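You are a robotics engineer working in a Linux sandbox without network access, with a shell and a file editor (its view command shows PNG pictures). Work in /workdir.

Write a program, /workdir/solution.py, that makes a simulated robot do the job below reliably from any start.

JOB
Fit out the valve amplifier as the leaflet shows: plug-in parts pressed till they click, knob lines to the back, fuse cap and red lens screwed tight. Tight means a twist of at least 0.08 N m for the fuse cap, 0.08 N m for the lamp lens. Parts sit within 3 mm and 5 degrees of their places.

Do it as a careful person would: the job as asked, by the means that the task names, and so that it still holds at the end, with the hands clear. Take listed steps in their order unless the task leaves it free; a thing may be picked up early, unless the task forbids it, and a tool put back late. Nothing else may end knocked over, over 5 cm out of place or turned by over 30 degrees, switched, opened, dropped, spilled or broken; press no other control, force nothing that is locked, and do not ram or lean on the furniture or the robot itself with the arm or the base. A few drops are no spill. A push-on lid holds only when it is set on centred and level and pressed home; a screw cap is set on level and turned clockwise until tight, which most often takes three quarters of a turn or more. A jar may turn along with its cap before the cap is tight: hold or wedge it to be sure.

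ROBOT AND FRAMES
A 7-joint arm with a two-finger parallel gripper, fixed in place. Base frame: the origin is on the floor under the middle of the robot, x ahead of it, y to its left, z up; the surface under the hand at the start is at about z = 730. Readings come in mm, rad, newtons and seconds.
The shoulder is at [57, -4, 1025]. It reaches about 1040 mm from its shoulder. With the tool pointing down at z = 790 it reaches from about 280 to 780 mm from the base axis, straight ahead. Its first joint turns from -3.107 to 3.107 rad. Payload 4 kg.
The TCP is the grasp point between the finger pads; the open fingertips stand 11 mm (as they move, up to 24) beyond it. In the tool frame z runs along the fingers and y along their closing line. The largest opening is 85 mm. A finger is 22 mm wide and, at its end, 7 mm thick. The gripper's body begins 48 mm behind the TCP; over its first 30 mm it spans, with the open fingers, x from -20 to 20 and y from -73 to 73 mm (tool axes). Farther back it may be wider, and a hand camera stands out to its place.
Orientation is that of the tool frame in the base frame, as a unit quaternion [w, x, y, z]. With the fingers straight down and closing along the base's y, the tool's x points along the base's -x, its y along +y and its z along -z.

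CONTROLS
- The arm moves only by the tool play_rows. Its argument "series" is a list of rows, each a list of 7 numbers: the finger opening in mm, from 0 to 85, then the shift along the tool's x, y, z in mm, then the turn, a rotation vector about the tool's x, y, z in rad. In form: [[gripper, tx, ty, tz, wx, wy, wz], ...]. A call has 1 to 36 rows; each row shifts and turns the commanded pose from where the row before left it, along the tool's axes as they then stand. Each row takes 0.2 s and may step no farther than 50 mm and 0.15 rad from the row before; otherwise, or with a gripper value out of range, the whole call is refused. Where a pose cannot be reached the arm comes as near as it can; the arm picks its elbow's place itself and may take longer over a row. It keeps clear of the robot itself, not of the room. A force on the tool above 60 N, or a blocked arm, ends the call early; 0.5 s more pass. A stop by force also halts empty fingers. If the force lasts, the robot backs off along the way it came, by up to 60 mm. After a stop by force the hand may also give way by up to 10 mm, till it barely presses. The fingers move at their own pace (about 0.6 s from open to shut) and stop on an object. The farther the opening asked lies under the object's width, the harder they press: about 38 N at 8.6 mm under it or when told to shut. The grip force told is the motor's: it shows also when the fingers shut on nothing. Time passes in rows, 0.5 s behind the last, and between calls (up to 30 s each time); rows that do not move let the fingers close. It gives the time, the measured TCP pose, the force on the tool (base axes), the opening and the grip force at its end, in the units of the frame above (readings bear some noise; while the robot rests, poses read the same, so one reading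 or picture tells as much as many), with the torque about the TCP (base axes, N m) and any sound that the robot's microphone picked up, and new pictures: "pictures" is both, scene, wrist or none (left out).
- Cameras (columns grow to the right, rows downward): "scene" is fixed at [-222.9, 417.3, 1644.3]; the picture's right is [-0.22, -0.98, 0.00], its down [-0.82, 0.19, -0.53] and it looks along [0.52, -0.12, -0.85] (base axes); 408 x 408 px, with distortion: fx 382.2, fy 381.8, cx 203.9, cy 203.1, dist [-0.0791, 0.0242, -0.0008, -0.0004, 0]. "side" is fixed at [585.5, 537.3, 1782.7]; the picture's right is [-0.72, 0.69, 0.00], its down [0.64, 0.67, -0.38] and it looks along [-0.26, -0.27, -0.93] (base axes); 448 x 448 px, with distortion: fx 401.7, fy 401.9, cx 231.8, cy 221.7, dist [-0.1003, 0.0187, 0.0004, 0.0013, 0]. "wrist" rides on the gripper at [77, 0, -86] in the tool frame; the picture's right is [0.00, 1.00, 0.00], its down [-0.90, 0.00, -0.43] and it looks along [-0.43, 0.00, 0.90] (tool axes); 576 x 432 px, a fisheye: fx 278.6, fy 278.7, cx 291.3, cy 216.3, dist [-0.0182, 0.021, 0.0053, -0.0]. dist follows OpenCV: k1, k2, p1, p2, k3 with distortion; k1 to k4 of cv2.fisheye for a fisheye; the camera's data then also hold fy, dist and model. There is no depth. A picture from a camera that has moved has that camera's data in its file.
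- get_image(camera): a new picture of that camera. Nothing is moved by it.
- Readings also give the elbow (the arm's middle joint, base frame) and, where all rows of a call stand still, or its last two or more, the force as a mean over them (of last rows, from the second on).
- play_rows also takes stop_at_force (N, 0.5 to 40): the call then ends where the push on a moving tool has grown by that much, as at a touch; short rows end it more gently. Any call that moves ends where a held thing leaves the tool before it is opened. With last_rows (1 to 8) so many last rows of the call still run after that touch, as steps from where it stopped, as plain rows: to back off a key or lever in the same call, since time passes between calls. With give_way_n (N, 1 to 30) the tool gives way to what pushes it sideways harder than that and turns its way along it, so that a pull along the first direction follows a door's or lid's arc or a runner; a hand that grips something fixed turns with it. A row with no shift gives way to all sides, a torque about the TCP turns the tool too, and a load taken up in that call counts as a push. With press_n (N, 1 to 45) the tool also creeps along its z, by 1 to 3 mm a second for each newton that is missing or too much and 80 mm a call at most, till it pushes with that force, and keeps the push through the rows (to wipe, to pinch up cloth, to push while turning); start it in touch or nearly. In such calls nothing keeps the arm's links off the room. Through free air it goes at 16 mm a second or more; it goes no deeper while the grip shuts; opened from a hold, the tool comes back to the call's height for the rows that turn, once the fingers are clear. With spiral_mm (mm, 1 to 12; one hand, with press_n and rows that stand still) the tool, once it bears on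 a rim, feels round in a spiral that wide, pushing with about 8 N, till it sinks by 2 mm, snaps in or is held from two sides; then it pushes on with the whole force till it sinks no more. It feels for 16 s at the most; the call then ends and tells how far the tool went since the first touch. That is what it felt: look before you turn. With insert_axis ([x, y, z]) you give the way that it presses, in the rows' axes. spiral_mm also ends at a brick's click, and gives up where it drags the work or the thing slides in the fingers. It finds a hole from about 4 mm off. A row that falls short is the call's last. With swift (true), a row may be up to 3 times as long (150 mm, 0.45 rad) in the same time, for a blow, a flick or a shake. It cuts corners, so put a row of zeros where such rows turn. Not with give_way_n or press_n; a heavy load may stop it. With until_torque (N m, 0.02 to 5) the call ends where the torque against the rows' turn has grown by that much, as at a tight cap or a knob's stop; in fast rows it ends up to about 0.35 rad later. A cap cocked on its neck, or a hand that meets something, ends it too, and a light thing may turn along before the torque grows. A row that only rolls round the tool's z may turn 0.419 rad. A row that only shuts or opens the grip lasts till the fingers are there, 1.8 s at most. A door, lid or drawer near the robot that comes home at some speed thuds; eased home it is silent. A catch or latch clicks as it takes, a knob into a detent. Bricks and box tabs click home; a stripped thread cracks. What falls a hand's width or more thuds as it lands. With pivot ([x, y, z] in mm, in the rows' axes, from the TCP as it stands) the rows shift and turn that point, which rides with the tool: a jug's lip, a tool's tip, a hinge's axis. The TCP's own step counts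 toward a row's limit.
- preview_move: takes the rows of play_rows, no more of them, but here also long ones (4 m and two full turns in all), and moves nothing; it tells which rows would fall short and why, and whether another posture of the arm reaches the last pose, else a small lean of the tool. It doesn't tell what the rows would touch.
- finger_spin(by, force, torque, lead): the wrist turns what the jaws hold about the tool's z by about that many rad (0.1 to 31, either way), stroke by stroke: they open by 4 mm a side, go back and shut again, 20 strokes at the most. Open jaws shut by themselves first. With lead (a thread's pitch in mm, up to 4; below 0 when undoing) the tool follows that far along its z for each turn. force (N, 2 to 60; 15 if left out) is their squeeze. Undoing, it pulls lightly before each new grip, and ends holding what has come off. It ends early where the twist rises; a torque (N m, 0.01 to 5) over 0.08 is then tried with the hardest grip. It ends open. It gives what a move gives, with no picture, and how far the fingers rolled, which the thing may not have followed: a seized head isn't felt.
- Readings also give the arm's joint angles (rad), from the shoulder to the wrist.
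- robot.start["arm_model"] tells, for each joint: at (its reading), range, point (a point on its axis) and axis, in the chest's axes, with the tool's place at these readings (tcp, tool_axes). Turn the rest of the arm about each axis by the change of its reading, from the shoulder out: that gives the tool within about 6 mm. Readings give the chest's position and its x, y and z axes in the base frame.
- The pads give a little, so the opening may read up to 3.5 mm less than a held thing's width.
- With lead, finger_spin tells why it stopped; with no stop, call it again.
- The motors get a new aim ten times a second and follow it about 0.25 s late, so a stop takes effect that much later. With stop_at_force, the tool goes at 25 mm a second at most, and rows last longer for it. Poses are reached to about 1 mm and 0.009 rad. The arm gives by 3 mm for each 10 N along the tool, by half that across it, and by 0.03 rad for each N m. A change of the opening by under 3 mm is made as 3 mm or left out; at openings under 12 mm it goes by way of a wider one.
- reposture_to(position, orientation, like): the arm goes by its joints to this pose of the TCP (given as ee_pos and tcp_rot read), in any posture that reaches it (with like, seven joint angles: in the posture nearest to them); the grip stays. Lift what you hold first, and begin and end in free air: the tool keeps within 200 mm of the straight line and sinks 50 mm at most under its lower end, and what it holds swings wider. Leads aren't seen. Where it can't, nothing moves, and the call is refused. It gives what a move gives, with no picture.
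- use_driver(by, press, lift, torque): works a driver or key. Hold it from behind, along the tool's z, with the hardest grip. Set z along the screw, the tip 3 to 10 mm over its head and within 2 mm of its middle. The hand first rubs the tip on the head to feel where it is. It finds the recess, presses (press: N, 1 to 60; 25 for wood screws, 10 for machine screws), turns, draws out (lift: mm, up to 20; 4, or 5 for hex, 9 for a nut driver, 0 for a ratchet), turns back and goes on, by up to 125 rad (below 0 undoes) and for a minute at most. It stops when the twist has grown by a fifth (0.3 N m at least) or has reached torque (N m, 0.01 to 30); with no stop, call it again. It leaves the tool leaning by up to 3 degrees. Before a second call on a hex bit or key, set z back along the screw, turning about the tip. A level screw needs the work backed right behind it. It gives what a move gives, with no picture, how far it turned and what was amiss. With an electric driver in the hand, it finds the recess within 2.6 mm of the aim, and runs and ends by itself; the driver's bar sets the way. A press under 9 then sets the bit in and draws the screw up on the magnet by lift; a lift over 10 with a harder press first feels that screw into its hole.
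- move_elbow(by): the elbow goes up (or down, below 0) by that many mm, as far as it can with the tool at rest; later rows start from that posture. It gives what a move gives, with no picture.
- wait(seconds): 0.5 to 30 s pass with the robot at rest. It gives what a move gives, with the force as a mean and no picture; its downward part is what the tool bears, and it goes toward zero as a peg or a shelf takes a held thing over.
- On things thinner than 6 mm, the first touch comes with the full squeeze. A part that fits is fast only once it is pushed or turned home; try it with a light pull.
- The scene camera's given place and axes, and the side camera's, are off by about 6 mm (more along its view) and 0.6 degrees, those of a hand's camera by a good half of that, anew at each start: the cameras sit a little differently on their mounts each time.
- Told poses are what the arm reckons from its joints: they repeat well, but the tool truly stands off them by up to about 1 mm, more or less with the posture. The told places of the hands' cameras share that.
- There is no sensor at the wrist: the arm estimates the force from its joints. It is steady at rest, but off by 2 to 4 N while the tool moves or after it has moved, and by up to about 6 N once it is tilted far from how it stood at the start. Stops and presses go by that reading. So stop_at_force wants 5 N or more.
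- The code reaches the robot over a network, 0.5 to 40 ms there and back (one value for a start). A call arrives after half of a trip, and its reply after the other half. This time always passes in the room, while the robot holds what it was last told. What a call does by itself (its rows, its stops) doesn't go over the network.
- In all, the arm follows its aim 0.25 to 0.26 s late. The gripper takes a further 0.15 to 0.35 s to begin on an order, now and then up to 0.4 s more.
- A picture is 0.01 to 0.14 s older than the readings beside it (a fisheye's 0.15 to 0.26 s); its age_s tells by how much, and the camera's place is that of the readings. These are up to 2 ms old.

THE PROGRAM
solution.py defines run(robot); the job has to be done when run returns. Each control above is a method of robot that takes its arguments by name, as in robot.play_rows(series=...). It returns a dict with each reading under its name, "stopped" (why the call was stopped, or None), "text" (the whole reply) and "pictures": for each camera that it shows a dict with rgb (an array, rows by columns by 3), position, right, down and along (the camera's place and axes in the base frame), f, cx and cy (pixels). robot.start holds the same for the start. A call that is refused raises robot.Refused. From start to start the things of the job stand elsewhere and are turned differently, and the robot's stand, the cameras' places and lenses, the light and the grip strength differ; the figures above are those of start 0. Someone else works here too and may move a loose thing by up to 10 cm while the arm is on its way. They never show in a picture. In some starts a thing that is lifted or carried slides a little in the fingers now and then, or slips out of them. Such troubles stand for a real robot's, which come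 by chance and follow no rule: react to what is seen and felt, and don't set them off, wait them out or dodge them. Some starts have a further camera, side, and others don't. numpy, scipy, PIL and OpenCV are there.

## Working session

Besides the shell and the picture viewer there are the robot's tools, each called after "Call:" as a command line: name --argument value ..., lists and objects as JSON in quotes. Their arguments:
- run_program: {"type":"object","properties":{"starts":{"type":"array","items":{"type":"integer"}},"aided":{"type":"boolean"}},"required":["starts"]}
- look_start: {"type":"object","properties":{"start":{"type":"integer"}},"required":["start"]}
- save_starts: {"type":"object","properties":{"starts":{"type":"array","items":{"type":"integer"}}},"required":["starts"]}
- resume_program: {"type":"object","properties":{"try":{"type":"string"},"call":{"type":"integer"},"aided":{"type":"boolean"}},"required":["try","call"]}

Start 0 reads:
t: 0.0
ee_pos: [453.1, 76.0, 1072.8]
tcp_rot: [-0.001, -0.001, 1.0, 0.0]
wrist_force: [0.0, 0.0, 0.0]
moment: [0.0, 0.0, 0.0]
finger_gap: 85.1
gripper_force: 0.0
joint angles: [-0.579, 0.417, -1.143, 1.499, 0.379, 1.47, 2.574]
elbow: [193.1, -98.2, 1411.9]
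chest position: [-0.1, 0.0, 1024.7]
chest axes: [[1.0, 0.0004, 0.0], [-0.0004, 1.0, 0.0], [0.0, 0.0, 1.0]]
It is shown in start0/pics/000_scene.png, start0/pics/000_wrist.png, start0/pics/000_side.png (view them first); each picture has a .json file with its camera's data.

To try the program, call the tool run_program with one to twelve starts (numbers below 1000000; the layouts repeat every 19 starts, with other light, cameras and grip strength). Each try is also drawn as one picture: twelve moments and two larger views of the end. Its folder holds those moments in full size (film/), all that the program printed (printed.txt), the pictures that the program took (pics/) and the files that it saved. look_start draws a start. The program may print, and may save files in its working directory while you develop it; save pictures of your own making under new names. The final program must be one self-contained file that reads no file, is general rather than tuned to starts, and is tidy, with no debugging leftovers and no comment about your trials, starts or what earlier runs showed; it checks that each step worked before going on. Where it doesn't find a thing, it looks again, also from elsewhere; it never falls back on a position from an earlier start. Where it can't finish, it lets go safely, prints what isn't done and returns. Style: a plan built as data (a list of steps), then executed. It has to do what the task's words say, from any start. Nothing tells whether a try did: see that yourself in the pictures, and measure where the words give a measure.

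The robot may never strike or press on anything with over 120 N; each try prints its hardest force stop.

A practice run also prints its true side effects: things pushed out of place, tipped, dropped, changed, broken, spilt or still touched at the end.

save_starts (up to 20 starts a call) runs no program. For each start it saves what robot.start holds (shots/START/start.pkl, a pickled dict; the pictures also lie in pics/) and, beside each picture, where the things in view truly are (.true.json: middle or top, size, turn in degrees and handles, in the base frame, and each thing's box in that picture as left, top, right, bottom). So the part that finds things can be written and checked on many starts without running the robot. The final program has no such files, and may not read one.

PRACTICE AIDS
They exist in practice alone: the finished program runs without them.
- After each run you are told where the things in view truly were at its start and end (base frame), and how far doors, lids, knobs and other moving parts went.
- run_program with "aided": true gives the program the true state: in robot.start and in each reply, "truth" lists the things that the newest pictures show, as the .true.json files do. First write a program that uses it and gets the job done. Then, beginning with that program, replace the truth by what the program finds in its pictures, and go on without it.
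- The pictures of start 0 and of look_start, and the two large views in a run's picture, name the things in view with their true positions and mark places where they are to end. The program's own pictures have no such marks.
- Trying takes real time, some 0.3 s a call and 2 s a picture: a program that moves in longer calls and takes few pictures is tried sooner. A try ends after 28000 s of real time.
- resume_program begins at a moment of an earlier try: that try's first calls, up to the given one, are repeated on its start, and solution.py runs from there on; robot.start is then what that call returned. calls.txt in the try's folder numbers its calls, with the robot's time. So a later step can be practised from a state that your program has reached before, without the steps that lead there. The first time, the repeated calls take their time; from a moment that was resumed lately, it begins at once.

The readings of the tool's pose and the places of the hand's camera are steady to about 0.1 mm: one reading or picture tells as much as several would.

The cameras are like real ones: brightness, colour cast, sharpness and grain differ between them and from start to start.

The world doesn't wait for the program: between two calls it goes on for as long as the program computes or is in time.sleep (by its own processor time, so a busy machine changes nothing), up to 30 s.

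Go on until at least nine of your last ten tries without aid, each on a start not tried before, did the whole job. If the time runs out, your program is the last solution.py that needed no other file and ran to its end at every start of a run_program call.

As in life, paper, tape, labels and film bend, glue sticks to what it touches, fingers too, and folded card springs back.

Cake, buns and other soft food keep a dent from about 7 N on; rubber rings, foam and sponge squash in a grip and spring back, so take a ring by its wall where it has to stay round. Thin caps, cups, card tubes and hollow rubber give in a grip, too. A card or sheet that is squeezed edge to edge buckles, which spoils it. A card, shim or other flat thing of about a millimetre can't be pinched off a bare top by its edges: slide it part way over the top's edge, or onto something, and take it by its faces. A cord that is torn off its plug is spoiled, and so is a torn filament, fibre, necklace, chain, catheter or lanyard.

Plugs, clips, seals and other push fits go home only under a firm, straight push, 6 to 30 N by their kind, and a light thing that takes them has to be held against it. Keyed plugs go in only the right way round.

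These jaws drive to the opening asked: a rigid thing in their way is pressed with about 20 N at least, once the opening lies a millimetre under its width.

```bash
cd /workdir; ls -laR . | head -50; for f in start0/pics/*.json; do echo $f; cat $f; echo; done; nproc; free -g; python3 -V; python3 -c "import cv2, scipy, numpy; print(cv2.__version__, scipy.__version__, numpy.__version__)"
```

```text
.:
total 16
drwxr-xr-x  4 agent agent 4096 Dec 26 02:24 .
drwxr-xr-x 22 root  root  4096 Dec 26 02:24 ..
drwxr-xr-x  2 agent agent 4096 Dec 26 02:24 pics
drwxr-xr-x  3 agent agent 4096 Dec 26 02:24 start0

./pics:
total 8
drwxr-xr-x 2 agent agent 4096 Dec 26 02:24 .
drwxr-xr-x 4 agent agent 4096 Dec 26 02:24 ..

./start0:
total 12
drwxr-xr-x 3 agent agent 4096 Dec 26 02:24 .
drwxr-xr-x 4 agent agent 4096 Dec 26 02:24 ..
drwxr-xr-x 2 agent agent 4096 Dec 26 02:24 pics

./start0/pics:
total 992
drwxr-xr-x 2 agent agent   4096 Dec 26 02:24 .
drwxr-xr-x 3 agent agent   4096 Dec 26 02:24 ..
-rw-r--r-- 1 agent agent    278 Jan  1  1970 000_scene.json
-rw-r--r-- 1 agent agent 271062 Jan  1  1970 000_scene.png
-rw-r--r-- 1 agent agent    274 Jan  1  1970 000_side.json
-rw-r--r-- 1 agent agent 314444 Jan  1  1970 000_side.png
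-rw-r--r-- 1 agent agent    265 Jan  1  1970 000_wrist.json
-rw-r--r-- 1 agent agent 403279 Jan  1  1970 000_wrist.png
start0/pics/000_scene.json
{"position": [-222.9, 417.3, 1644.3], "right": [-0.2218, -0.9751, 0.0], "down": [-0.8246, 0.1875, -0.5338], "along": [0.5205, -0.1184, -0.8456], "f": 382.2, "cx": 203.9, "cy": 203.1, "fy": 381.8, "dist": [-0.0791, 0.0242, -0.0008, -0.0004, 0], "model": "radial", "age_s": 0.112}
start0/pics/000_side.json
{"position": [585.5, 537.3, 1782.7], "right": [-0.7233, 0.6906, 0.0], "down": [0.6391, 0.6693, -0.3789], "along": [-0.2617, -0.2741, -0.9254], "f": 401.7, "cx": 231.8, "cy": 221.7, "fy": 401.9, "dist": [-0.1003, 0.0187, 0.0004, 0.0013, 0], "model": "radial", "age_s": 0.106}
start0/pics/000_wrist.json
{"position": [375.8, 75.5, 1159.1], "right": [-0.0012, 1.0, -0.0007], "down": [0.9034, 0.0014, 0.429], "along": [0.429, -0.0001, -0.9034], "f": 278.6, "cx": 291.3, "cy": 216.3, "fy": 278.7, "dist": [-0.0182, 0.021, 0.0053, -0.0], "model": "fisheye", "age_s": 0.185}
2
               total        used        free      shared  buff/cache   available
Mem:               3           0           3           0           0           3
Swap:              0           0           0
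Python 3.13.15
4.12.0 1.16.1 2.3.5
```

View /workdir/start0/pics/000_scene.png

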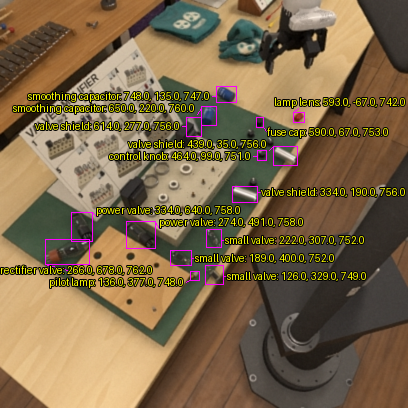

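View /workdir/start0/pics/000_wrist.png

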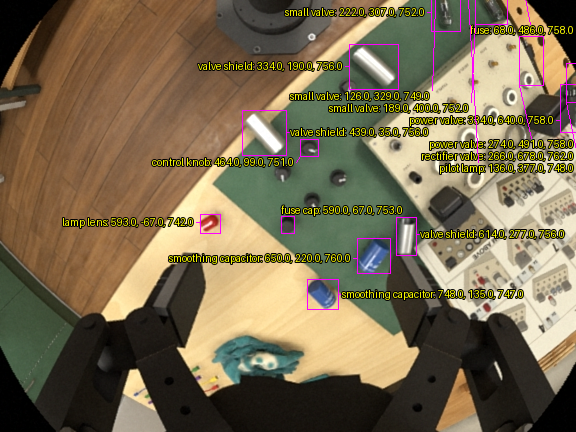

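View /workdir/start0/pics/000_side.png

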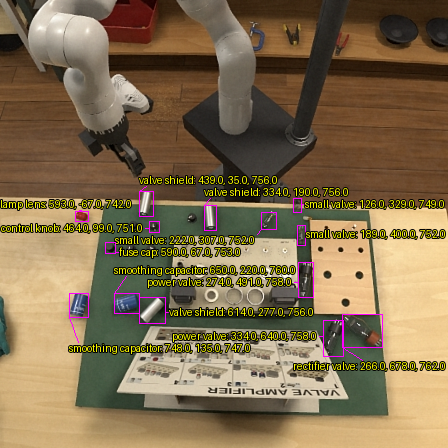

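Call:
save_starts --starts '[0,1,2,3,4,5,6,7,8,9,10,11,12,13,14,15,16,17,18]'

```text
shots/0: start.pkl, pics/000_scene.true.json, pics/000_wrist.true.json, pics/000_side.true.json
shots/1: start.pkl, pics/000_scene.true.json, pics/000_wrist.true.json, pics/000_side.true.json
shots/2: start.pkl, pics/000_scene.true.json, pics/000_wrist.true.json, pics/000_side.true.json
shots/3: start.pkl, pics/000_scene.true.json, pics/000_wrist.true.json, pics/000_side.true.json
shots/4: start.pkl, pics/000_scene.true.json, pics/000_wrist.true.json, pics/000_side.true.json
shots/5: start.pkl, pics/000_scene.true.json, pics/000_wrist.true.json, pics/000_side.true.json
shots/6: start.pkl, pics/000_scene.true.json, pics/000_wrist.true.json, pics/000_side.true.json
shots/7: start.pkl, pics/000_scene.true.json, pics/000_wrist.true.json, pics/000_side.true.json
shots/8: start.pkl, pics/000_scene.true.json, pics/000_wrist.true.json, pics/000_side.true.json
shots/9: start.pkl, pics/000_scene.true.json, pics/000_wrist.true.json, pics/000_side.true.json
shots/10: start.pkl, pics/000_scene.true.json, pics/000_wrist.true.json, pics/000_side.true.json
shots/11: start.pkl, pics/000_scene.true.json, pics/000_wrist.true.json, pics/000_side.true.json
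shots/12: start.pkl, pics/000_scene.true.json, pics/000_wrist.true.json, pics/000_side.true.json
shots/13: start.pkl, pics/000_scene.true.json, pics/000_wrist.true.json, pics/000_side.true.json
shots/14: start.pkl, pics/000_scene.true.json, pics/000_wrist.true.json, pics/000_side.true.json
shots/15: start.pkl, pics/000_scene.true.json, pics/000_wrist.true.json, pics/000_side.true.json
shots/16: start.pkl, pics/000_scene.true.json, pics/000_wrist.true.json, pics/000_side.true.json
shots/17: start.pkl, pics/000_scene.true.json, pics/000_wrist.true.json, pics/000_side.true.json
shots/18: start.pkl, pics/000_scene.true.json, pics/000_wrist.true.json, pics/000_side.true.json
```

Call:
look_start --start 1

```text
t: 0.0
ee_pos: [465.8, 183.6, 1034.3]
tcp_rot: [0.0, 0.001, 1.0, 0.0]
wrist_force: [0.0, 0.0, 0.0]
moment: [0.0, 0.0, 0.0]
finger_gap: 85.1
gripper_force: 0.1
joint angles: [-0.047, 0.429, -0.714, 1.461, 0.283, 1.356, 2.459]
elbow: [231.1, -14.9, 1409.1]
chest position: [0.1, -0.2, 1024.8]
chest axes: [[1.0, 0.0004, 0.0], [-0.0004, 1.0, 0.0], [0.0, 0.0, 1.0]]
pictures: runs/002_start1/pics/000_scene.png, runs/002_start1/pics/000_wrist.png, runs/002_start1/pics/000_side.png
```

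```bash
cd /workdir; ls -R shots/0 runs; cat shots/0/pics/000_side.true.json; echo; python3 -c "
import pickle
s=pickle.load(open('shots/0/start.pkl','rb'))
for k,v in s.items():
    if k=='pictures':
        for c,p in v.items(): print(c,{a:(b if a!='rgb' else b.shape) for a,b in p.items()})
    else: print(k,v)
"
```

```text
runs:
002_start1

runs/002_start1:
pics

runs/002_start1/pics:
000_scene.json
000_scene.png
000_side.json
000_side.png
000_wrist.json
000_wrist.png

shots/0:
pics
start.pkl

shots/0/pics:
000_scene.json
000_scene.png
000_scene.true.json
000_side.json
000_side.png
000_side.true.json
000_wrist.json
000_wrist.png
000_wrist.true.json
{"time_s": 0.0, "things": [{"name": "fuse", "centre": [68.0, 486.0, 758.0], "size": [6.0, 6.0, 32.0], "yaw": -45.0, "tilt": 0, "foot_top_z": [742.0, 774.0]}, {"name": "small valve", "centre": [222.0, 307.0, 752.0], "size": [22.0, 22.0, 55.0], "yaw": 103.0, "tilt": 90, "foot_top_z": [739.0, 766.0], "box": [261, 212, 276, 229]}, {"name": "valve shield", "centre": [614.0, 277.0, 756.0], "size": [28.0, 28.0, 64.0], "yaw": -85.0, "tilt": 90, "foot_top_z": [740.0, 772.0], "box": [139, 297, 165, 323]}, {"name": "small valve", "centre": [126.0, 329.0, 749.0], "size": [22.0, 22.0, 55.0], "yaw": -78.0, "tilt": 121, "foot_top_z": [722.0, 776.0], "box": [293, 198, 301, 212]}, {"name": "valve shield", "centre": [334.0, 190.0, 756.0], "size": [28.0, 28.0, 64.0], "yaw": 142.0, "tilt": 90, "foot_top_z": [740.0, 772.0], "box": [204, 205, 216, 230]}, {"name": "small valve", "centre": [189.0, 400.0, 752.0], "size": [22.0, 22.0, 55.0], "yaw": -46.0, "tilt": 90, "foot_top_z": [739.0, 766.0], "box": [297, 225, 305, 245]}, {"name": "valve shield", "centre": [439.0, 35.0, 756.0], "size": [28.0, 28.0, 64.0], "yaw": 133.0, "tilt": 90, "foot_top_z":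 [740.0, 772.0], "box": [139, 191, 153, 216]}, {"name": "power valve", "centre": [334.0, 640.0, 758.0], "size": [33.0, 33.0, 93.0], "yaw": -61.0, "tilt": 92, "foot_top_z": [737.0, 779.0], "box": [323, 320, 343, 356]}, {"name": "power valve", "centre": [274.0, 491.0, 758.0], "size": [33.0, 33.0, 93.0], "yaw": 109.0, "tilt": 92, "foot_top_z": [738.0, 777.0], "box": [298, 262, 313, 297]}, {"name": "rectifier valve", "centre": [266.0, 678.0, 762.0], "size": [43.0, 43.0, 110.0], "yaw": 27.0, "tilt": 85, "foot_top_z": [731.0, 793.0], "box": [342, 314, 382, 347]}, {"name": "smoothing capacitor", "centre": [650.0, 220.0, 760.0], "size": [35.0, 35.0, 55.0], "yaw": -116.0, "tilt": 90, "foot_top_z": [737.0, 782.0], "box": [114, 293, 139, 313]}, {"name": "smoothing capacitor", "centre": [748.0, 135.0, 747.0], "size": [35.0, 35.0, 55.0], "yaw": -142.0, "tilt": 90, "foot_top_z": [730.0, 765.0], "box": [69, 293, 88, 317]}, {"name": "pilot lamp", "centre": [136.0, 377.0, 748.0], "size": [13.0, 13.0, 25.0], "yaw": 11.0, "tilt": 95, "foot_top_z": [739.0, 757.0]}, {"name": "fuse cap", "centre": [590.0, 67.0, 753.0], "size": [22.0, 22.0, 22.0], "yaw": -45.0, "tilt": 0, "foot_top_z": [742.0, 764.0], "box": [105, 242, 115, 253]}, {"name": "lamp lens", "centre": [593.0, -67.0, 742.0], "size": [23.0, 23.0, 30.0], "yaw": 31.0, "tilt": 90, "foot_top_z": [728.0, 755.0], "box": [75, 211, 88, 221]}, {"name": "control knob", "centre": [464.0, 99.0, 751.0], "size": [26.0, 26.0, 19.0], "yaw": -20.0, "tilt": 0, "foot_top_z": [742.0, 761.0], "box": [149, 221, 159, 232]}]}
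stopped None
text t: 0.0
ee_pos: [453.1, 76.0, 1072.8]
tcp_rot: [-0.001, -0.001, 1.0, 0.0]
wrist_force: [0.0, 0.0, 0.0]
moment: [0.0, 0.0, 0.0]
finger_gap: 85.1
gripper_force: 0.0
joint angles: [-0.579, 0.417, -1.143, 1.499, 0.379, 1.47, 2.574]
elbow: [193.1, -98.2, 1411.9]
chest position: [-0.1, 0.0, 1024.7]
chest axes: [[1.0, 0.0004, 0.0], [-0.0004, 1.0, 0.0], [0.0, 0.0, 1.0]]
t 0.0
ee_pos [453.1, 76.0, 1072.8]
tcp_rot [-0.001, -0.001, 1.0, 0.0]
wrist_force [0.0, 0.0, 0.0]
moment [0.0, 0.0, 0.0]
finger_gap 85.1
gripper_force 0.0
joint angles [-0.579, 0.417, -1.143, 1.499, 0.379, 1.47, 2.574]
elbow [193.1, -98.2, 1411.9]
chest position [-0.1, 0.0, 1024.7]
chest axes [[1.0, 0.0004, 0.0], [-0.0004, 1.0, 0.0], [0.0, 0.0, 1.0]]
scene {'position': array([-222.9,  417.3, 1644.3]), 'right': array([-0.2218, -0.9751,  0.    ]), 'down': array([-0.8246,  0.1875, -0.5338]), 'along': array([ 0.5205, -0.1184, -0.8456]), 'f': 382.2, 'cx': 203.9, 'cy': 203.1, 'fy': 381.8, 'dist': array([-0.0791,  0.0242, -0.0008, -0.0004,  0.    ]), 'model': 'radial', 'age_s': 0.112, 'rgb': (408, 408, 3)}
wrist {'position': array([ 375.8,   75.5, 1159.1]), 'right': array([-1.2e-03,  1.0e+00, -7.0e-04]), 'down': array([0.9034, 0.0014, 0.429 ]), 'along': array([ 4.290e-01, -1.000e-04, -9.034e-01]), 'f': 278.6, 'cx': 291.3, 'cy': 216.3, 'fy': 278.7, 'dist': array([-0.0182,  0.021 ,  0.0053, -0.    ]), 'model': 'fisheye', 'age_s': 0.185, 'rgb': (432, 576, 3)}
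side {'position': array([ 585.5,  537.3, 1782.7]), 'right': array([-0.7233,  0.6906,  0.    ]), 'down': array([ 0.6391,  0.6693, -0.3789]), 'along': array([-0.2617, -0.2741, -0.9254]), 'f': 401.7, 'cx': 231.8, 'cy': 221.7, 'fy': 401.9, 'dist': array([-0.1003,  0.0187,  0.0004,  0.0013,  0.    ]), 'model': 'radial', 'age_s': 0.106, 'rgb': (448, 448, 3)}
arm_model {'at': [-0.58032, 0.41661, -1.14302, 1.49889, 0.37856, 1.46974, 2.57471], 'range': [[-3.05433, 3.05433], [-2.19911, 2.19911], [-3.05433, 3.05433], [0.03491, 2.53073], [-3.05433, 3.05433], [-2.04204, 2.04204], [-3.05433, 3.05433]], 'point': [[60.0, 0.0, -128.4], [57.0, -4.5, 0.0], [124.8, -56.5, 192.4], [193.0, -98.1, 387.1], [364.7, 18.7, 368.2], [453.4, 75.6, 357.5], [453.1, 75.7, 190.0]], 'axis': [[0.0, 0.0, 1.0], [0.5483, 0.8363, 0.0], [-0.3384, 0.2219, -0.9145], [-0.4684, 0.8032, 0.3682], [-0.8383, -0.5356, 0.1018], [-0.5383, 0.8428, 0.0006], [0.0011, 0.0, 1.0]], 'slides': [False, False, False, False, False, False, False], 'tcp': [453.0, 75.7, 48.0], 'tool_axes': [[-1.0, -0.0016, 0.0011], [-0.0016, 1.0, 0.0], [-0.0011, 0.0, -1.0]]}
```

View /workdir/runs/002_start1/pics/000_scene.png

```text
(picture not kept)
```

View /workdir/runs/002_start1/pics/000_wrist.png

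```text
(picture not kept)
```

```bash
cd /workdir; python3 -c "
import json
for s in range(19):
    d={}
    for c in ['scene','side','wrist']:
        j=json.load(open(f'shots/{s}/pics/000_{c}.true.json'))
        for t in j['things']:
            d[(t['name'],tuple(t['centre']))]=t
    print('START',s,[k for k in j if k not in('things','time_s')])
    for k in sorted(d):
        t=d[k]
        print('  ',t['name'][:12].ljust(12),[int(x) for x in t['centre']],int(t['yaw']),t['tilt'],{a:b for a,b in t.items() if a not in ('name','centre','yaw','tilt','box','size','foot_top_z')} or '')
" > /tmp/all.txt; head -130 /tmp/all.txt
```

```text
START 0 []
   control knob [464, 99, 751] -20 0 
   fuse         [68, 486, 758] -45 0 
   fuse cap     [590, 67, 753] -45 0 
   lamp lens    [593, -67, 742] 31 90 
   pilot lamp   [136, 377, 748] 11 95 
   power valve  [274, 491, 758] 109 92 
   power valve  [334, 640, 758] -61 92 
   rectifier va [266, 678, 762] 27 85 
   small valve  [126, 329, 749] -78 121 
   small valve  [189, 400, 752] -46 90 
   small valve  [222, 307, 752] 103 90 
   smoothing ca [650, 220, 760] -116 90 
   smoothing ca [748, 135, 747] -142 90 
   valve shield [334, 190, 756] 142 90 
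   valve shield [439, 35, 756] 133 90 
   valve shield [614, 277, 756] -85 90 
START 1 []
   control knob [570, 135, 751] -20 0 
   fuse         [174, 521, 758] -45 0 
   fuse cap     [723, 98, 753] -57 0 
   lamp lens    [643, 57, 754] -70 90 
   pilot lamp   [372, 521, 748] -85 95 
   power valve  [325, 559, 790] -45 0 
   power valve  [391, 712, 758] 93 92 
   rectifier va [346, 641, 799] -45 0 
   small valve  [72, 519, 740] -174 90 
   small valve  [101, 626, 741] 128 90 
   small valve  [312, 732, 752] 66 90 
   smoothing ca [651, 230, 760] 149 90 
   smoothing ca [814, 274, 760] -152 90 
   valve shield [680, 289, 756] -115 90 
   valve shield [713, 329, 756] -53 90 
   valve shield [742, -60, 744] -52 90 
START 2 []
   control knob [605, 29, 751] -20 0 
   fuse         [210, 415, 758] -45 0 
   fuse cap     [766, -19, 753] -94 0 
   lamp lens    [693, -89, 753] -132 89 
   pilot lamp   [423, 580, 748] 3 95 
   power valve  [300, 513, 790] -45 0 
   power valve  [475, 576, 758] -127 92 
   rectifier va [382, 535, 799] -45 0 
   small valve  [169, 372, 752] -104 90 
   small valve  [238, 311, 752] 170 90 
   small valve  [412, 132, 752] 103 90 
   smoothing ca [743, 191, 760] 110 90 
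   smoothing ca [939, 73, 748] -155 90 
   valve shield [521, 96, 756] -110 90 
   valve shield [759, 60, 756] -49 90 
   valve shield [833, 165, 756] -82 90 
START 3 []
   control knob [605, 99, 751] -20 0 
   fuse         [210, 486, 758] -45 0 
   fuse cap     [755, 65, 753] -66 0 
   lamp lens    [684, 20, 757] -45 0 
   pilot lamp   [324, 349, 748] -115 95 
   power valve  [408, 683, 758] -88 92 
   power valve  [455, 633, 758] -72 92 
   rectifier va [382, 605, 799] -45 0 
   small valve  [136, 486, 752] 26 90 
   small valve  [284, 359, 752] -70 90 
   small valve  [417, 251, 752] -72 90 
   smoothing ca [763, 204, 760] -28 90 
   smoothing ca [880, 228, 760] -135 90 
   valve shield [726, 269, 756] -63 90 
   valve shield [739, 152, 774] -45 0 
   valve shield [759, -140, 744] -52 90 
START 4 []
   control knob [448, -58, 751] -65 0 
   fuse         [442, 495, 758] -90 0 
   fuse cap     [515, -170, 753] -90 0 
   lamp lens    [448, -170, 757] -90 0 
   pilot lamp   [390, 409, 748] -108 95 
   power valve  [575, 500, 790] -90 0 
   power valve  [602, 354, 758] 9 92 
   rectifier va [648, 458, 799] -90 0 
   small valve  [475, 614, 741] -90 90 
   small valve  [582, 570, 740] 91 90 
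   small valve  [742, 471, 752] -61 90 
   smoothing ca [628, -119, 760] -83 90 
   smoothing ca [656, -195, 759] 159 91 
   valve shield [560, -181, 756] 76 90 
   valve shield [631, -50, 756] 2 90 
   valve shield [702, -130, 756] 69 90 
START 5 []
   control knob [499, 64, 751] -20 0 
   control knob [539, 24, 751] -85 0 
   fuse cap     [713, -16, 741] -148 180 
   lamp lens    [578, -16, 757] -45 0 
   pilot lamp   [97, 531, 736] 163 96 
   power valve  [159, 623, 746] 144 91 
   power valve  [260, 654, 758] 41 92 
   rectifier va [350, 594, 762] 18 85 
   small valve  [199, 318, 753] 9 90 
   small valve  [245, 330, 752] 176 90 
   small valve  [322, 179, 752] 123 90 
   smoothing ca [634, 218, 760] 15 90 
   smoothing ca [747, 66, 753] -7 77 
   valve shield [594, 156, 774] -45 0 
   valve shield [633, 117, 774] -45 0 
   valve shield [683, -8, 750] -163 101 
START 6 []
   control knob [570, 64, 751] -20 0 
   fuse         [174, 450, 758] -45 0 
   fuse cap     [726, 22, 753] 90 0 
   lamp lens    [649, -15, 757] -45 0 
   pilot lamp   [216, 346, 748] 161 95 
   power valve  [378, 648, 758] -18 92 
   power valve  [425, 598, 758] 22 92 
   rectifier va [346, 570, 799] -45 0 
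   small valve  [271, 358, 752] 127 90 
   small valve  [321, 269, 752] 153 90 
   small valve  [367, 282, 752] 52 90 
   smoothing ca [783, 190, 760] -139 90 
   smoothing ca [793, 77, 759] -143 89 
   valve shield [611, -46, 756] -174 90 
   valve shield [657, 207, 756] 139 90 
   valve shield [709, 138, 756] 148 90 
START 7 []
   control knob [498, -258, 751] -65 0 
   fuse         [492, 295, 758] -90 0 
   fuse cap     [565, -370, 753] -90 0 
   lamp lens    [498, -370, 757] -90 0 
   pilot lamp   [508, 141, 748] 177 95 
   power valve  [625, 215, 790] -90 0 
   power valve  [678, 420, 746] -108 92 
   rectifier va [698, 258, 799] -90 0 
   small valve  [447, 277, 753] 157 90 
   small valve  [501, 93, 752] -36 90 
```

```bash
cd /workdir; mkdir -p v; python3 -c "
import cv2,numpy as np
ims=[]
for s in range(6):
    im=cv2.imread(f'shots/{s}/pics/000_side.png'); print(im.shape)
    ims.append(cv2.resize(im,(660,660),interpolation=cv2.INTER_CUBIC))
cv2.imwrite('v/a.png',np.vstack([np.hstack(ims[:3]),np.hstack(ims[3:])]))
"
```

```text
(448, 448, 3)
(448, 448, 3)
(448, 448, 3)
(448, 448, 3)
(448, 448, 3)
(448, 448, 3)
```

View /workdir/v/a.png

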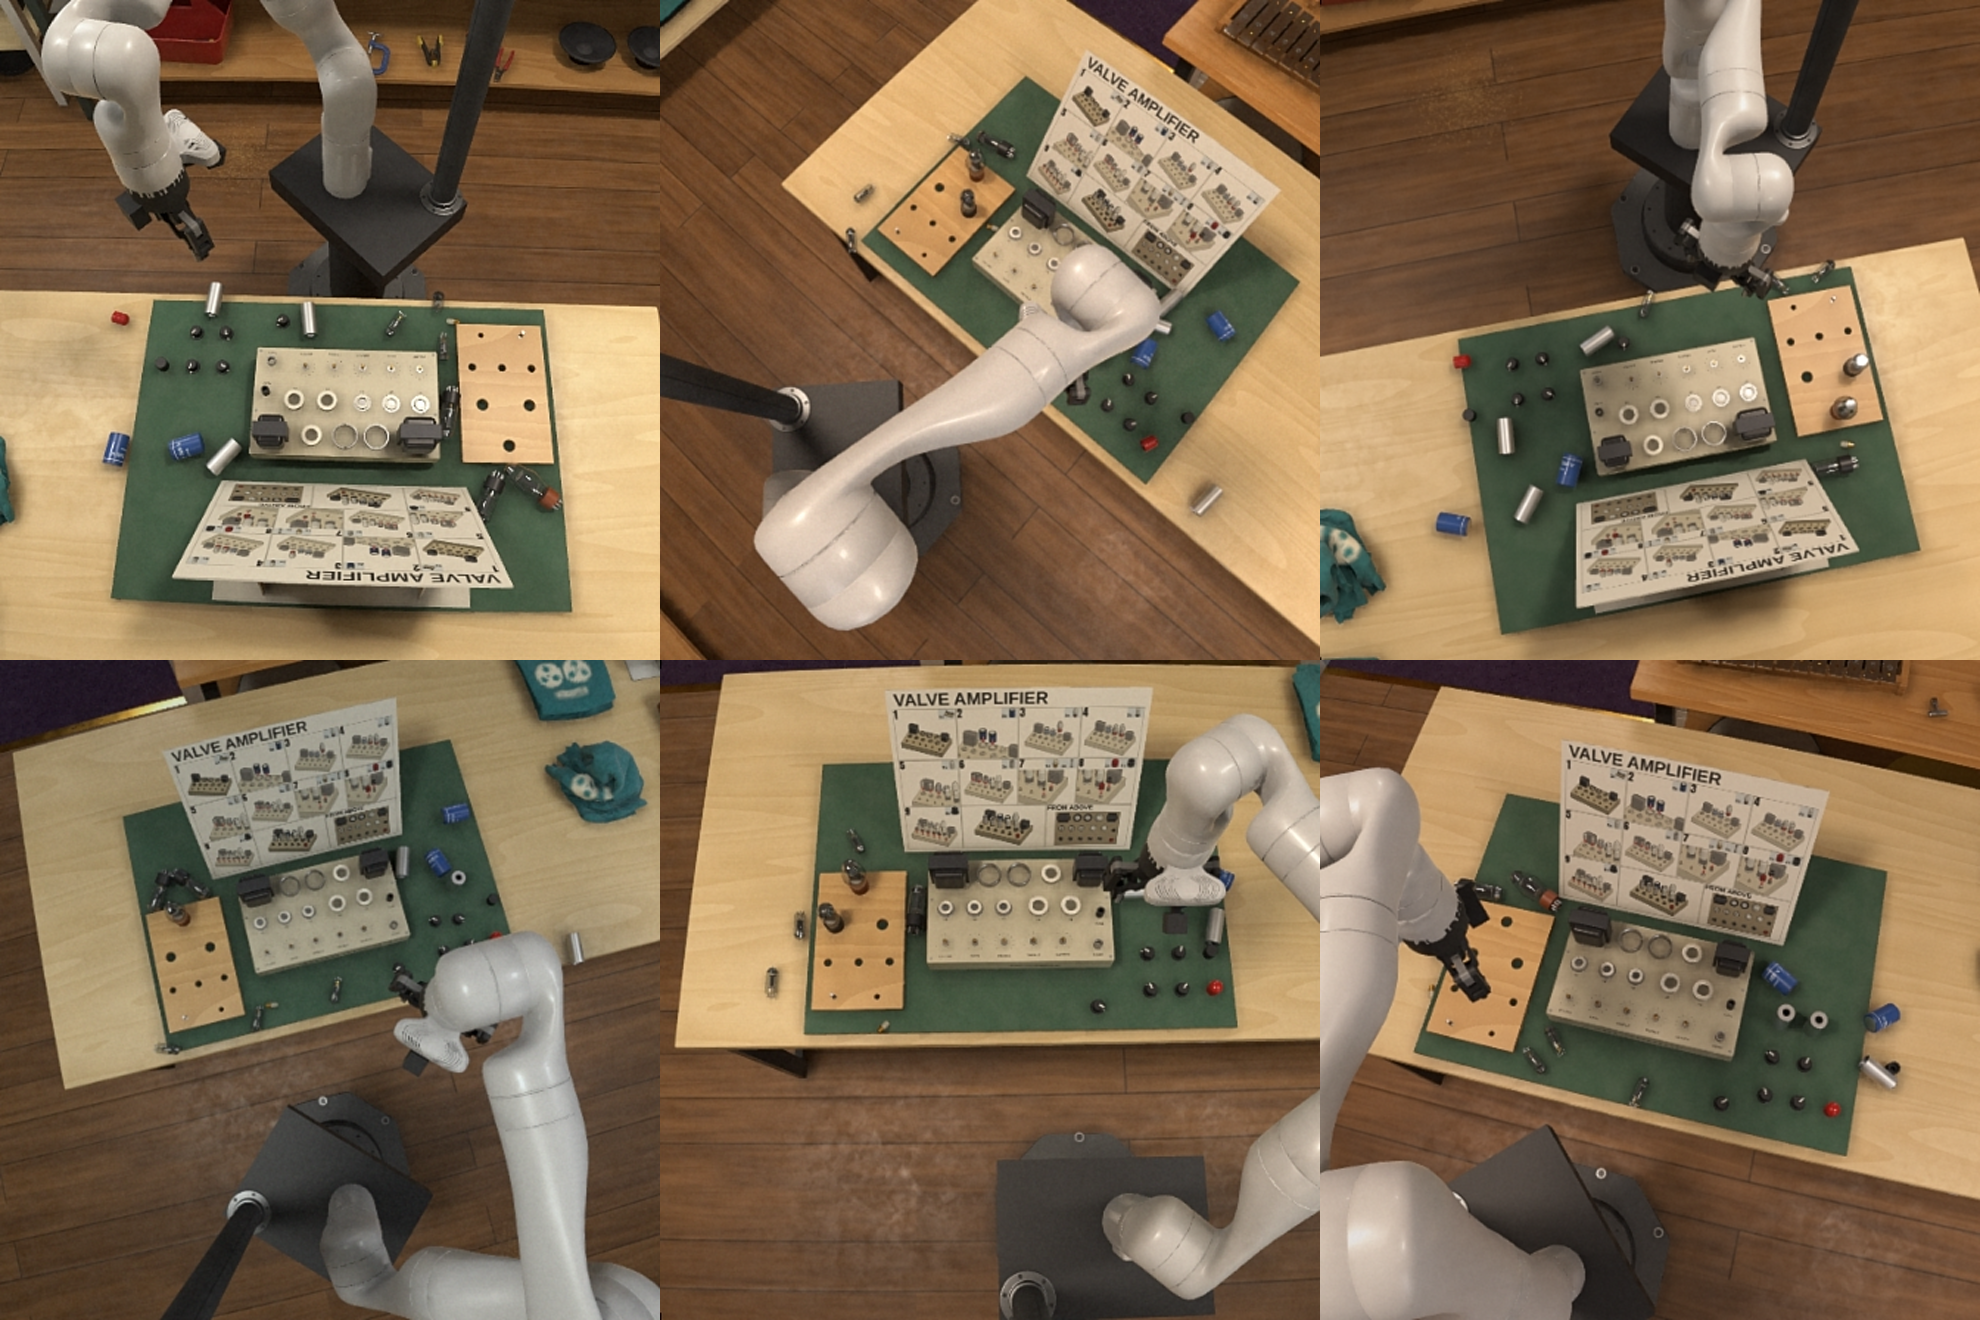

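```bash
cd /workdir; tail -n +131 /tmp/all.txt
```

```text
   small valve  [780, 261, 752] -122 90 
   smoothing ca [597, -456, 748] 20 90 
   smoothing ca [758, -332, 760] 116 90 
   valve shield [503, -122, 756] 164 90 
   valve shield [622, -349, 756] -106 90 
   valve shield [697, -243, 756] -53 90 
START 8 []
   control knob [570, -7, 751] -20 0 
   fuse         [175, 380, 758] -45 0 
   fuse cap     [697, -39, 753] -45 0 
   lamp lens    [649, -86, 757] -45 0 
   pilot lamp   [215, 261, 748] -124 95 
   power valve  [293, 714, 746] 103 92 
   power valve  [403, 544, 758] -106 92 
   rectifier va [346, 499, 799] -45 0 
   small valve  [119, 373, 752] -143 90 
   small valve  [216, 543, 740] 112 90 
   small valve  [280, 259, 752] -129 90 
   smoothing ca [729, 99, 760] -127 90 
   smoothing ca [818, 34, 759] 165 91 
   valve shield [521, -38, 756] -155 90 
   valve shield [762, 162, 756] 170 90 
   valve shield [801, 119, 756] 160 90 
START 9 []
   control knob [605, 99, 751] -20 0 
   fuse         [210, 486, 758] -45 0 
   fuse cap     [757, 63, 753] 106 0 
   lamp lens    [698, -1, 754] -126 90 
   pilot lamp   [162, 555, 736] -68 95 
   power valve  [300, 583, 790] -45 0 
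   power valve  [360, 523, 790] -45 0 
   rectifier va [444, 663, 762] 97 85 
   small valve  [202, 624, 741] -74 90 
   small valve  [374, 305, 752] -85 90 
   small valve  [448, 260, 752] -22 90 
   smoothing ca [735, 248, 760] 45 90 
   smoothing ca [901, 0, 748] -68 90 
   valve shield [621, 7, 756] 1 90 
   valve shield [685, 190, 756] 162 90 
   valve shield [739, 152, 774] -45 0 
START 10 []
   control knob [499, 64, 751] -20 0 
   control knob [523, 14, 751] 42 0 
   fuse cap     [672, 4, 741] -78 0 
   lamp lens    [578, -15, 757] -45 0 
   pilot lamp   [92, 548, 736] -123 95 
   power valve  [103, 692, 746] 148 92 
   power valve  [260, 651, 758] -114 92 
   rectifier va [276, 570, 799] -45 0 
   small valve  [51, 453, 753] 13 90 
   small valve  [97, 404, 752] 31 90 
   small valve  [308, 252, 752] -154 90 
   smoothing ca [688, 200, 760] -95 90 
   smoothing ca [774, 187, 760] 169 90 
   valve shield [564, -68, 756] -70 90 
   valve shield [605, 152, 756] -67 90 
   valve shield [662, 141, 756] -151 90 
START 11 []
   control knob [535, 99, 751] -20 0 
   fuse         [139, 486, 758] -45 0 
   fuse cap     [677, 74, 753] 92 0 
   lamp lens    [621, -8, 753] 136 90 
   pilot lamp   [252, 378, 748] -164 95 
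   power valve  [290, 523, 790] -45 0 
   power valve  [387, 662, 758] -155 92 
   rectifier va [311, 605, 799] -45 0 
   small valve  [160, 611, 740] 137 90 
   small valve  [262, 718, 740] 126 90 
   small valve  [266, 423, 753] -42 90 
   smoothing ca [673, 224, 759] 84 90 
   smoothing ca [781, 241, 759] 85 90 
   valve shield [629, 191, 774] -45 0 
   valve shield [668, 152, 774] -45 0 
   valve shield [837, 2, 744] -40 90 
START 12 []
   control knob [605, 99, 751] -20 0 
   control knob [645, 60, 751] -85 0 
   fuse cap     [732, 67, 753] -45 0 
   lamp lens    [690, -2, 754] 50 90 
   pilot lamp   [150, 481, 748] -126 95 
   power valve  [261, 700, 746] -51 92 
   power valve  [360, 523, 790] -45 0 
   rectifier va [408, 677, 762] -7 85 
   small valve  [192, 603, 741] 9 90 
   small valve  [308, 355, 752] 67 90 
   small valve  [481, 656, 753] 32 90 
   smoothing ca [730, 274, 760] 141 90 
   smoothing ca [906, 198, 760] 142 90 
   valve shield [700, 191, 774] -45 0 
   valve shield [756, 161, 756] -95 90 
   valve shield [798, -58, 744] -71 90 
START 13 []
   control knob [605, 29, 751] -20 0 
   fuse         [210, 415, 758] -45 0 
   fuse cap     [732, -3, 753] -45 0 
   lamp lens    [682, -80, 753] 20 90 
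   pilot lamp   [361, 260, 748] -149 95 
   power valve  [256, 698, 746] 115 92 
   power valve  [300, 513, 790] -45 0 
   rectifier va [418, 584, 762] 70 85 
   small valve  [168, 405, 752] 39 90 
   small valve  [218, 353, 752] -124 90 
   small valve  [457, 206, 752] 41 90 
   smoothing ca [766, 178, 760] -163 90 
   smoothing ca [874, 165, 760] 64 90 
   valve shield [563, 68, 756] -123 90 
   valve shield [731, 136, 756] 170 90 
   valve shield [732, -89, 751] -111 103 
START 14 []
   control knob [605, 29, 751] -20 0 
   control knob [645, -11, 751] -85 0 
   fuse cap     [732, -3, 753] -45 0 
   lamp lens    [703, -81, 754] 105 90 
   pilot lamp   [165, 456, 742] -2 180 
   power valve  [264, 625, 746] 125 92 
   power valve  [300, 513, 790] -45 0 
   rectifier va [382, 535, 799] -45 0 
   small valve  [419, 149, 752] -168 90 
   small valve  [422, 562, 752] -157 90 
   small valve  [446, 182, 752] -129 90 
   smoothing ca [729, 187, 760] -80 90 
   smoothing ca [1026, 90, 748] -2 90 
   valve shield [635, -84, 756] 168 90 
   valve shield [691, 128, 756] -83 90 
   valve shield [739, 82, 774] -45 0 
START 15 []
   control knob [464, 99, 751] -20 0 
   fuse         [69, 486, 758] -45 0 
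   fuse cap     [590, 67, 753] -45 0 
   lamp lens    [585, -46, 741] -10 90 
   pilot lamp   [242, 265, 748] 148 95 
   power valve  [118, 756, 746] -55 92 
   power valve  [260, 678, 758] -170 92 
   rectifier va [240, 605, 799] -45 0 
   small valve  [4, 534, 740] 134 90 
   small valve  [164, 371, 752] -64 90 
   small valve  [293, 254, 752] 26 90 
   smoothing ca [620, 231, 769] -45 0 
   smoothing ca [886, 165, 748] -1 90 
   valve shield [556, 184, 756] -164 90 
   valve shield [629, 100, 756] -140 90 
   valve shield [662, 262, 756] -160 90 
START 16 []
   control knob [499, 64, 751] -20 0 
   fuse         [104, 450, 758] -45 0 
   fuse cap     [713, 23, 741] 48 90 
   lamp lens    [578, -15, 757] -45 0 
   pilot lamp   [336, 159, 748] -94 95 
   power valve  [75, 685, 746] 133 92 
   power valve  [254, 488, 790] -45 0 
   rectifier va [290, 657, 762] 54 85 
   small valve  [107, 365, 752] 80 90 
   small valve  [241, 268, 753] 11 90 
   small valve  [320, 601, 752] 24 90 
   smoothing ca [698, 199, 760] -112 90 
   smoothing ca [896, 64, 748] -39 90 
   valve shield [594, 156, 774] -45 0 
   valve shield [657, -157, 744] -45 90 
   valve shield [672, 149, 756] -145 90 
START 17 []
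   control knob [605, 28, 751] -20 0 
   control knob [645, -11, 751] -85 0 
   fuse cap     [732, -4, 753] -45 0 
   lamp lens    [684, -51, 757] -45 0 
   pilot lamp   [199, 315, 736] 63 95 
   power valve  [301, 513, 790] -45 0 
   power valve  [312, 689, 746] -68 92 
   rectifier va [415, 610, 764] 56 91 
   small valve  [207, 591, 741] 121 90 
   small valve  [335, 217, 752] 132 90 
   small valve  [360, 461, 770] -103 35 
   smoothing ca [725, 176, 760] -135 90 
   smoothing ca [840, 70, 759] 65 91 
   valve shield [473, 124, 756] -103 90 
   valve shield [747, 228, 756] -167 90 
   valve shield [760, 37, 756] 156 90 
START 18 []
   control knob [464, 99, 751] -20 0 
   control knob [518, 51, 751] -142 0 
   fuse cap     [632, 60, 753] -50 0 
   lamp lens    [543, 20, 757] -45 0 
   pilot lamp   [281, 290, 748] -146 95 
   power valve  [82, 670, 746] -30 92 
   power valve  [159, 584, 790] -70 0 
   rectifier va [240, 605, 799] -45 0 
   small valve  [216, 360, 752] 112 90 
   small valve  [228, 700, 754] -22 93 
   small valve  [332, 653, 752] -158 90 
   smoothing ca [601, 228, 760] 66 90 
   smoothing ca [767, 204, 759] -135 89 
   valve shield [473, 15, 756] -162 90 
   valve shield [559, 191, 774] -45 0 
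   valve shield [597, 152, 774] -45 0 
```

```bash
cd /workdir; python3 -c "
import cv2,numpy as np
ims=[]
for s in range(6,18):
    im=cv2.imread(f'shots/{s}/pics/000_scene.png')
    ims.append(cv2.resize(im,(490,490),interpolation=cv2.INTER_CUBIC))
cv2.imwrite('v/a.png',np.vstack([np.hstack(ims[:4]),np.hstack(ims[4:8]),np.hstack(ims[8:])]))
import pickle
for s in range(19):
    d=pickle.load(open(f'shots/{s}/start.pkl','rb'))
    print(s,d['ee_pos'],d['tcp_rot'],d['chest position'],d['pictures']['scene']['position'],d['pictures']['wrist']['f'],d['pictures']['wrist']['rgb'].shape, d['joint angles'])
"
```

```text
0 [453.1, 76.0, 1072.8] [-0.001, -0.001, 1.0, 0.0] [-0.1, 0.0, 1024.7] [-222.9  417.3 1644.3] 278.6 (432, 576, 3) [-0.579, 0.417, -1.143, 1.499, 0.379, 1.47, 2.574]
1 [465.8, 183.6, 1034.3] [0.0, 0.001, 1.0, 0.0] [0.1, -0.2, 1024.8] [-269.2  303.8 1585.4] 278.6 (432, 576, 3) [-0.047, 0.429, -0.714, 1.461, 0.283, 1.356, 2.459]
2 [387.1, 247.9, 1119.1] [0.0, -0.001, 1.0, 0.0] [0.0, 0.1, 1024.8] [-220.1  322.2 1553.2] 278.6 (432, 576, 3) [0.569, 0.234, -0.103, 1.356, 0.023, 1.552, 2.475]
3 [427.6, 92.0, 1096.0] [0.002, 0.0, 1.0, 0.0] [-0.1, -0.0, 1024.7] [ 512.8 -593.6 1406.9] 278.6 (432, 576, 3) [-0.681, 0.531, -1.518, 1.499, 0.532, 1.604, 2.332]
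4 [518.7, -5.0, 1015.7] [0.001, 0.001, 1.0, 0.0] [0.1, 0.0, 1024.9] [   6.5  724.7 1580.8] 278.6 (432, 576, 3) [-0.703, 0.716, -1.307, 1.452, 0.689, 1.489, 2.552]
5 [207.6, 381.7, 1094.4] [0.0, 0.0, 1.0, 0.0] [-0.0, -0.2, 1024.9] [ 674.1 -486.9 1427.8] 278.6 (432, 576, 3) [1.185, 0.23, -0.019, 1.436, 0.003, 1.473, 1.939]
6 [431.3, 160.3, 1077.3] [0.0, 0.0, 1.0, 0.0] [0.1, -0.0, 1024.9] [ 696.2 -434.8 1514.3] 278.6 (432, 576, 3) [-0.326, 0.4, -1.082, 1.477, 0.353, 1.475, 2.388]
7 [540.6, -53.9, 1022.8] [0.0, 0.0, 1.0, 0.0] [0.2, 0.0, 1024.9] [  13.7  488.4 1565.9] 278.6 (432, 576, 3) [0.342, 0.496, 0.745, 1.391, -0.335, 1.382, -2.737]
8 [449.7, -96.0, 1048.6] [0.0, 0.002, 1.0, 0.0] [-0.1, 0.0, 1024.8] [-358.2  333.5 1573.4] 278.6 (432, 576, 3) [0.161, 0.243, 0.525, 1.599, -0.124, 1.333, -2.765]
9 [440.0, 133.8, 1088.6] [0.0, 0.0, 1.0, 0.0] [-0.0, -0.0, 1024.8] [-335.5  369.6 1432.4] 278.6 (432, 576, 3) [-0.429, 0.422, -1.162, 1.449, 0.386, 1.522, 2.421]
10 [130.0, 353.2, 1083.7] [0.0, 0.0, 1.0, 0.0] [-0.1, -0.0, 1024.7] [ 612.7 -394.3 1571.1] 278.6 (432, 576, 3) [1.361, 0.119, -0.012, 1.611, 0.002, 1.412, 1.768]
11 [419.6, 188.2, 1091.7] [0.0, -0.001, 1.0, 0.0] [0.1, -0.1, 1024.7] [-279.8  531.9 1535.7] 278.6 (432, 576, 3) [0.073, 0.267, -0.546, 1.442, 0.14, 1.471, 2.525]
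12 [86.4, 451.9, 1024.9] [0.0, 0.0, 1.0, 0.0] [0.1, -0.2, 1024.8] [ 618.3 -562.2 1962.8] 278.6 (432, 576, 3) [1.485, 0.365, -0.035, 1.477, 0.012, 1.3, 1.621]
13 [419.5, 187.5, 1080.6] [-0.001, -0.001, 1.0, 0.001] [0.0, 0.1, 1024.9] [-376.7  365.1 1464. ] 278.6 (432, 576, 3) [0.054, 0.274, -0.565, 1.471, 0.145, 1.438, 2.519]
14 [270.6, 261.3, 1109.7] [0.0, 0.0, 1.0, 0.0] [-0.0, 0.0, 1024.8] [ 738.4 -720.2 1962.4] 278.6 (432, 576, 3) [0.881, 0.054, -0.007, 1.599, 0.0, 1.489, 2.253]
15 [378.8, 260.2, 1118.9] [0.0, 0.0, 1.0, 0.0] [-0.0, 0.0, 1025.0] [ 730.  -860.7 1680.4] 278.6 (432, 576, 3) [0.649, 0.234, -0.042, 1.354, 0.01, 1.552, 2.45]
16 [473.5, -88.4, 1093.5] [0.0, -0.001, 1.0, 0.0] [-0.1, -0.2, 1024.6] [-552.4  470.6 1473.6] 278.6 (432, 576, 3) [0.182, 0.278, 0.546, 1.412, -0.143, 1.492, -2.782]
17 [220.5, 391.6, 1081.7] [-0.001, 0.003, 1.0, 0.0] [-0.1, 0.1, 1024.7] [ 681.1 -861.6 1616.8] 278.6 (432, 576, 3) [1.162, 0.269, -0.019, 1.428, 0.003, 1.445, 1.953]
18 [77.3, 368.1, 1101.8] [0.0, 0.0, 1.0, 0.0] [-0.0, -0.1, 1024.9] [ 334.6 -384.8 1632.6] 278.6 (432, 576, 3) [1.492, 0.133, -0.031, 1.534, 0.003, 1.473, 1.618]
```

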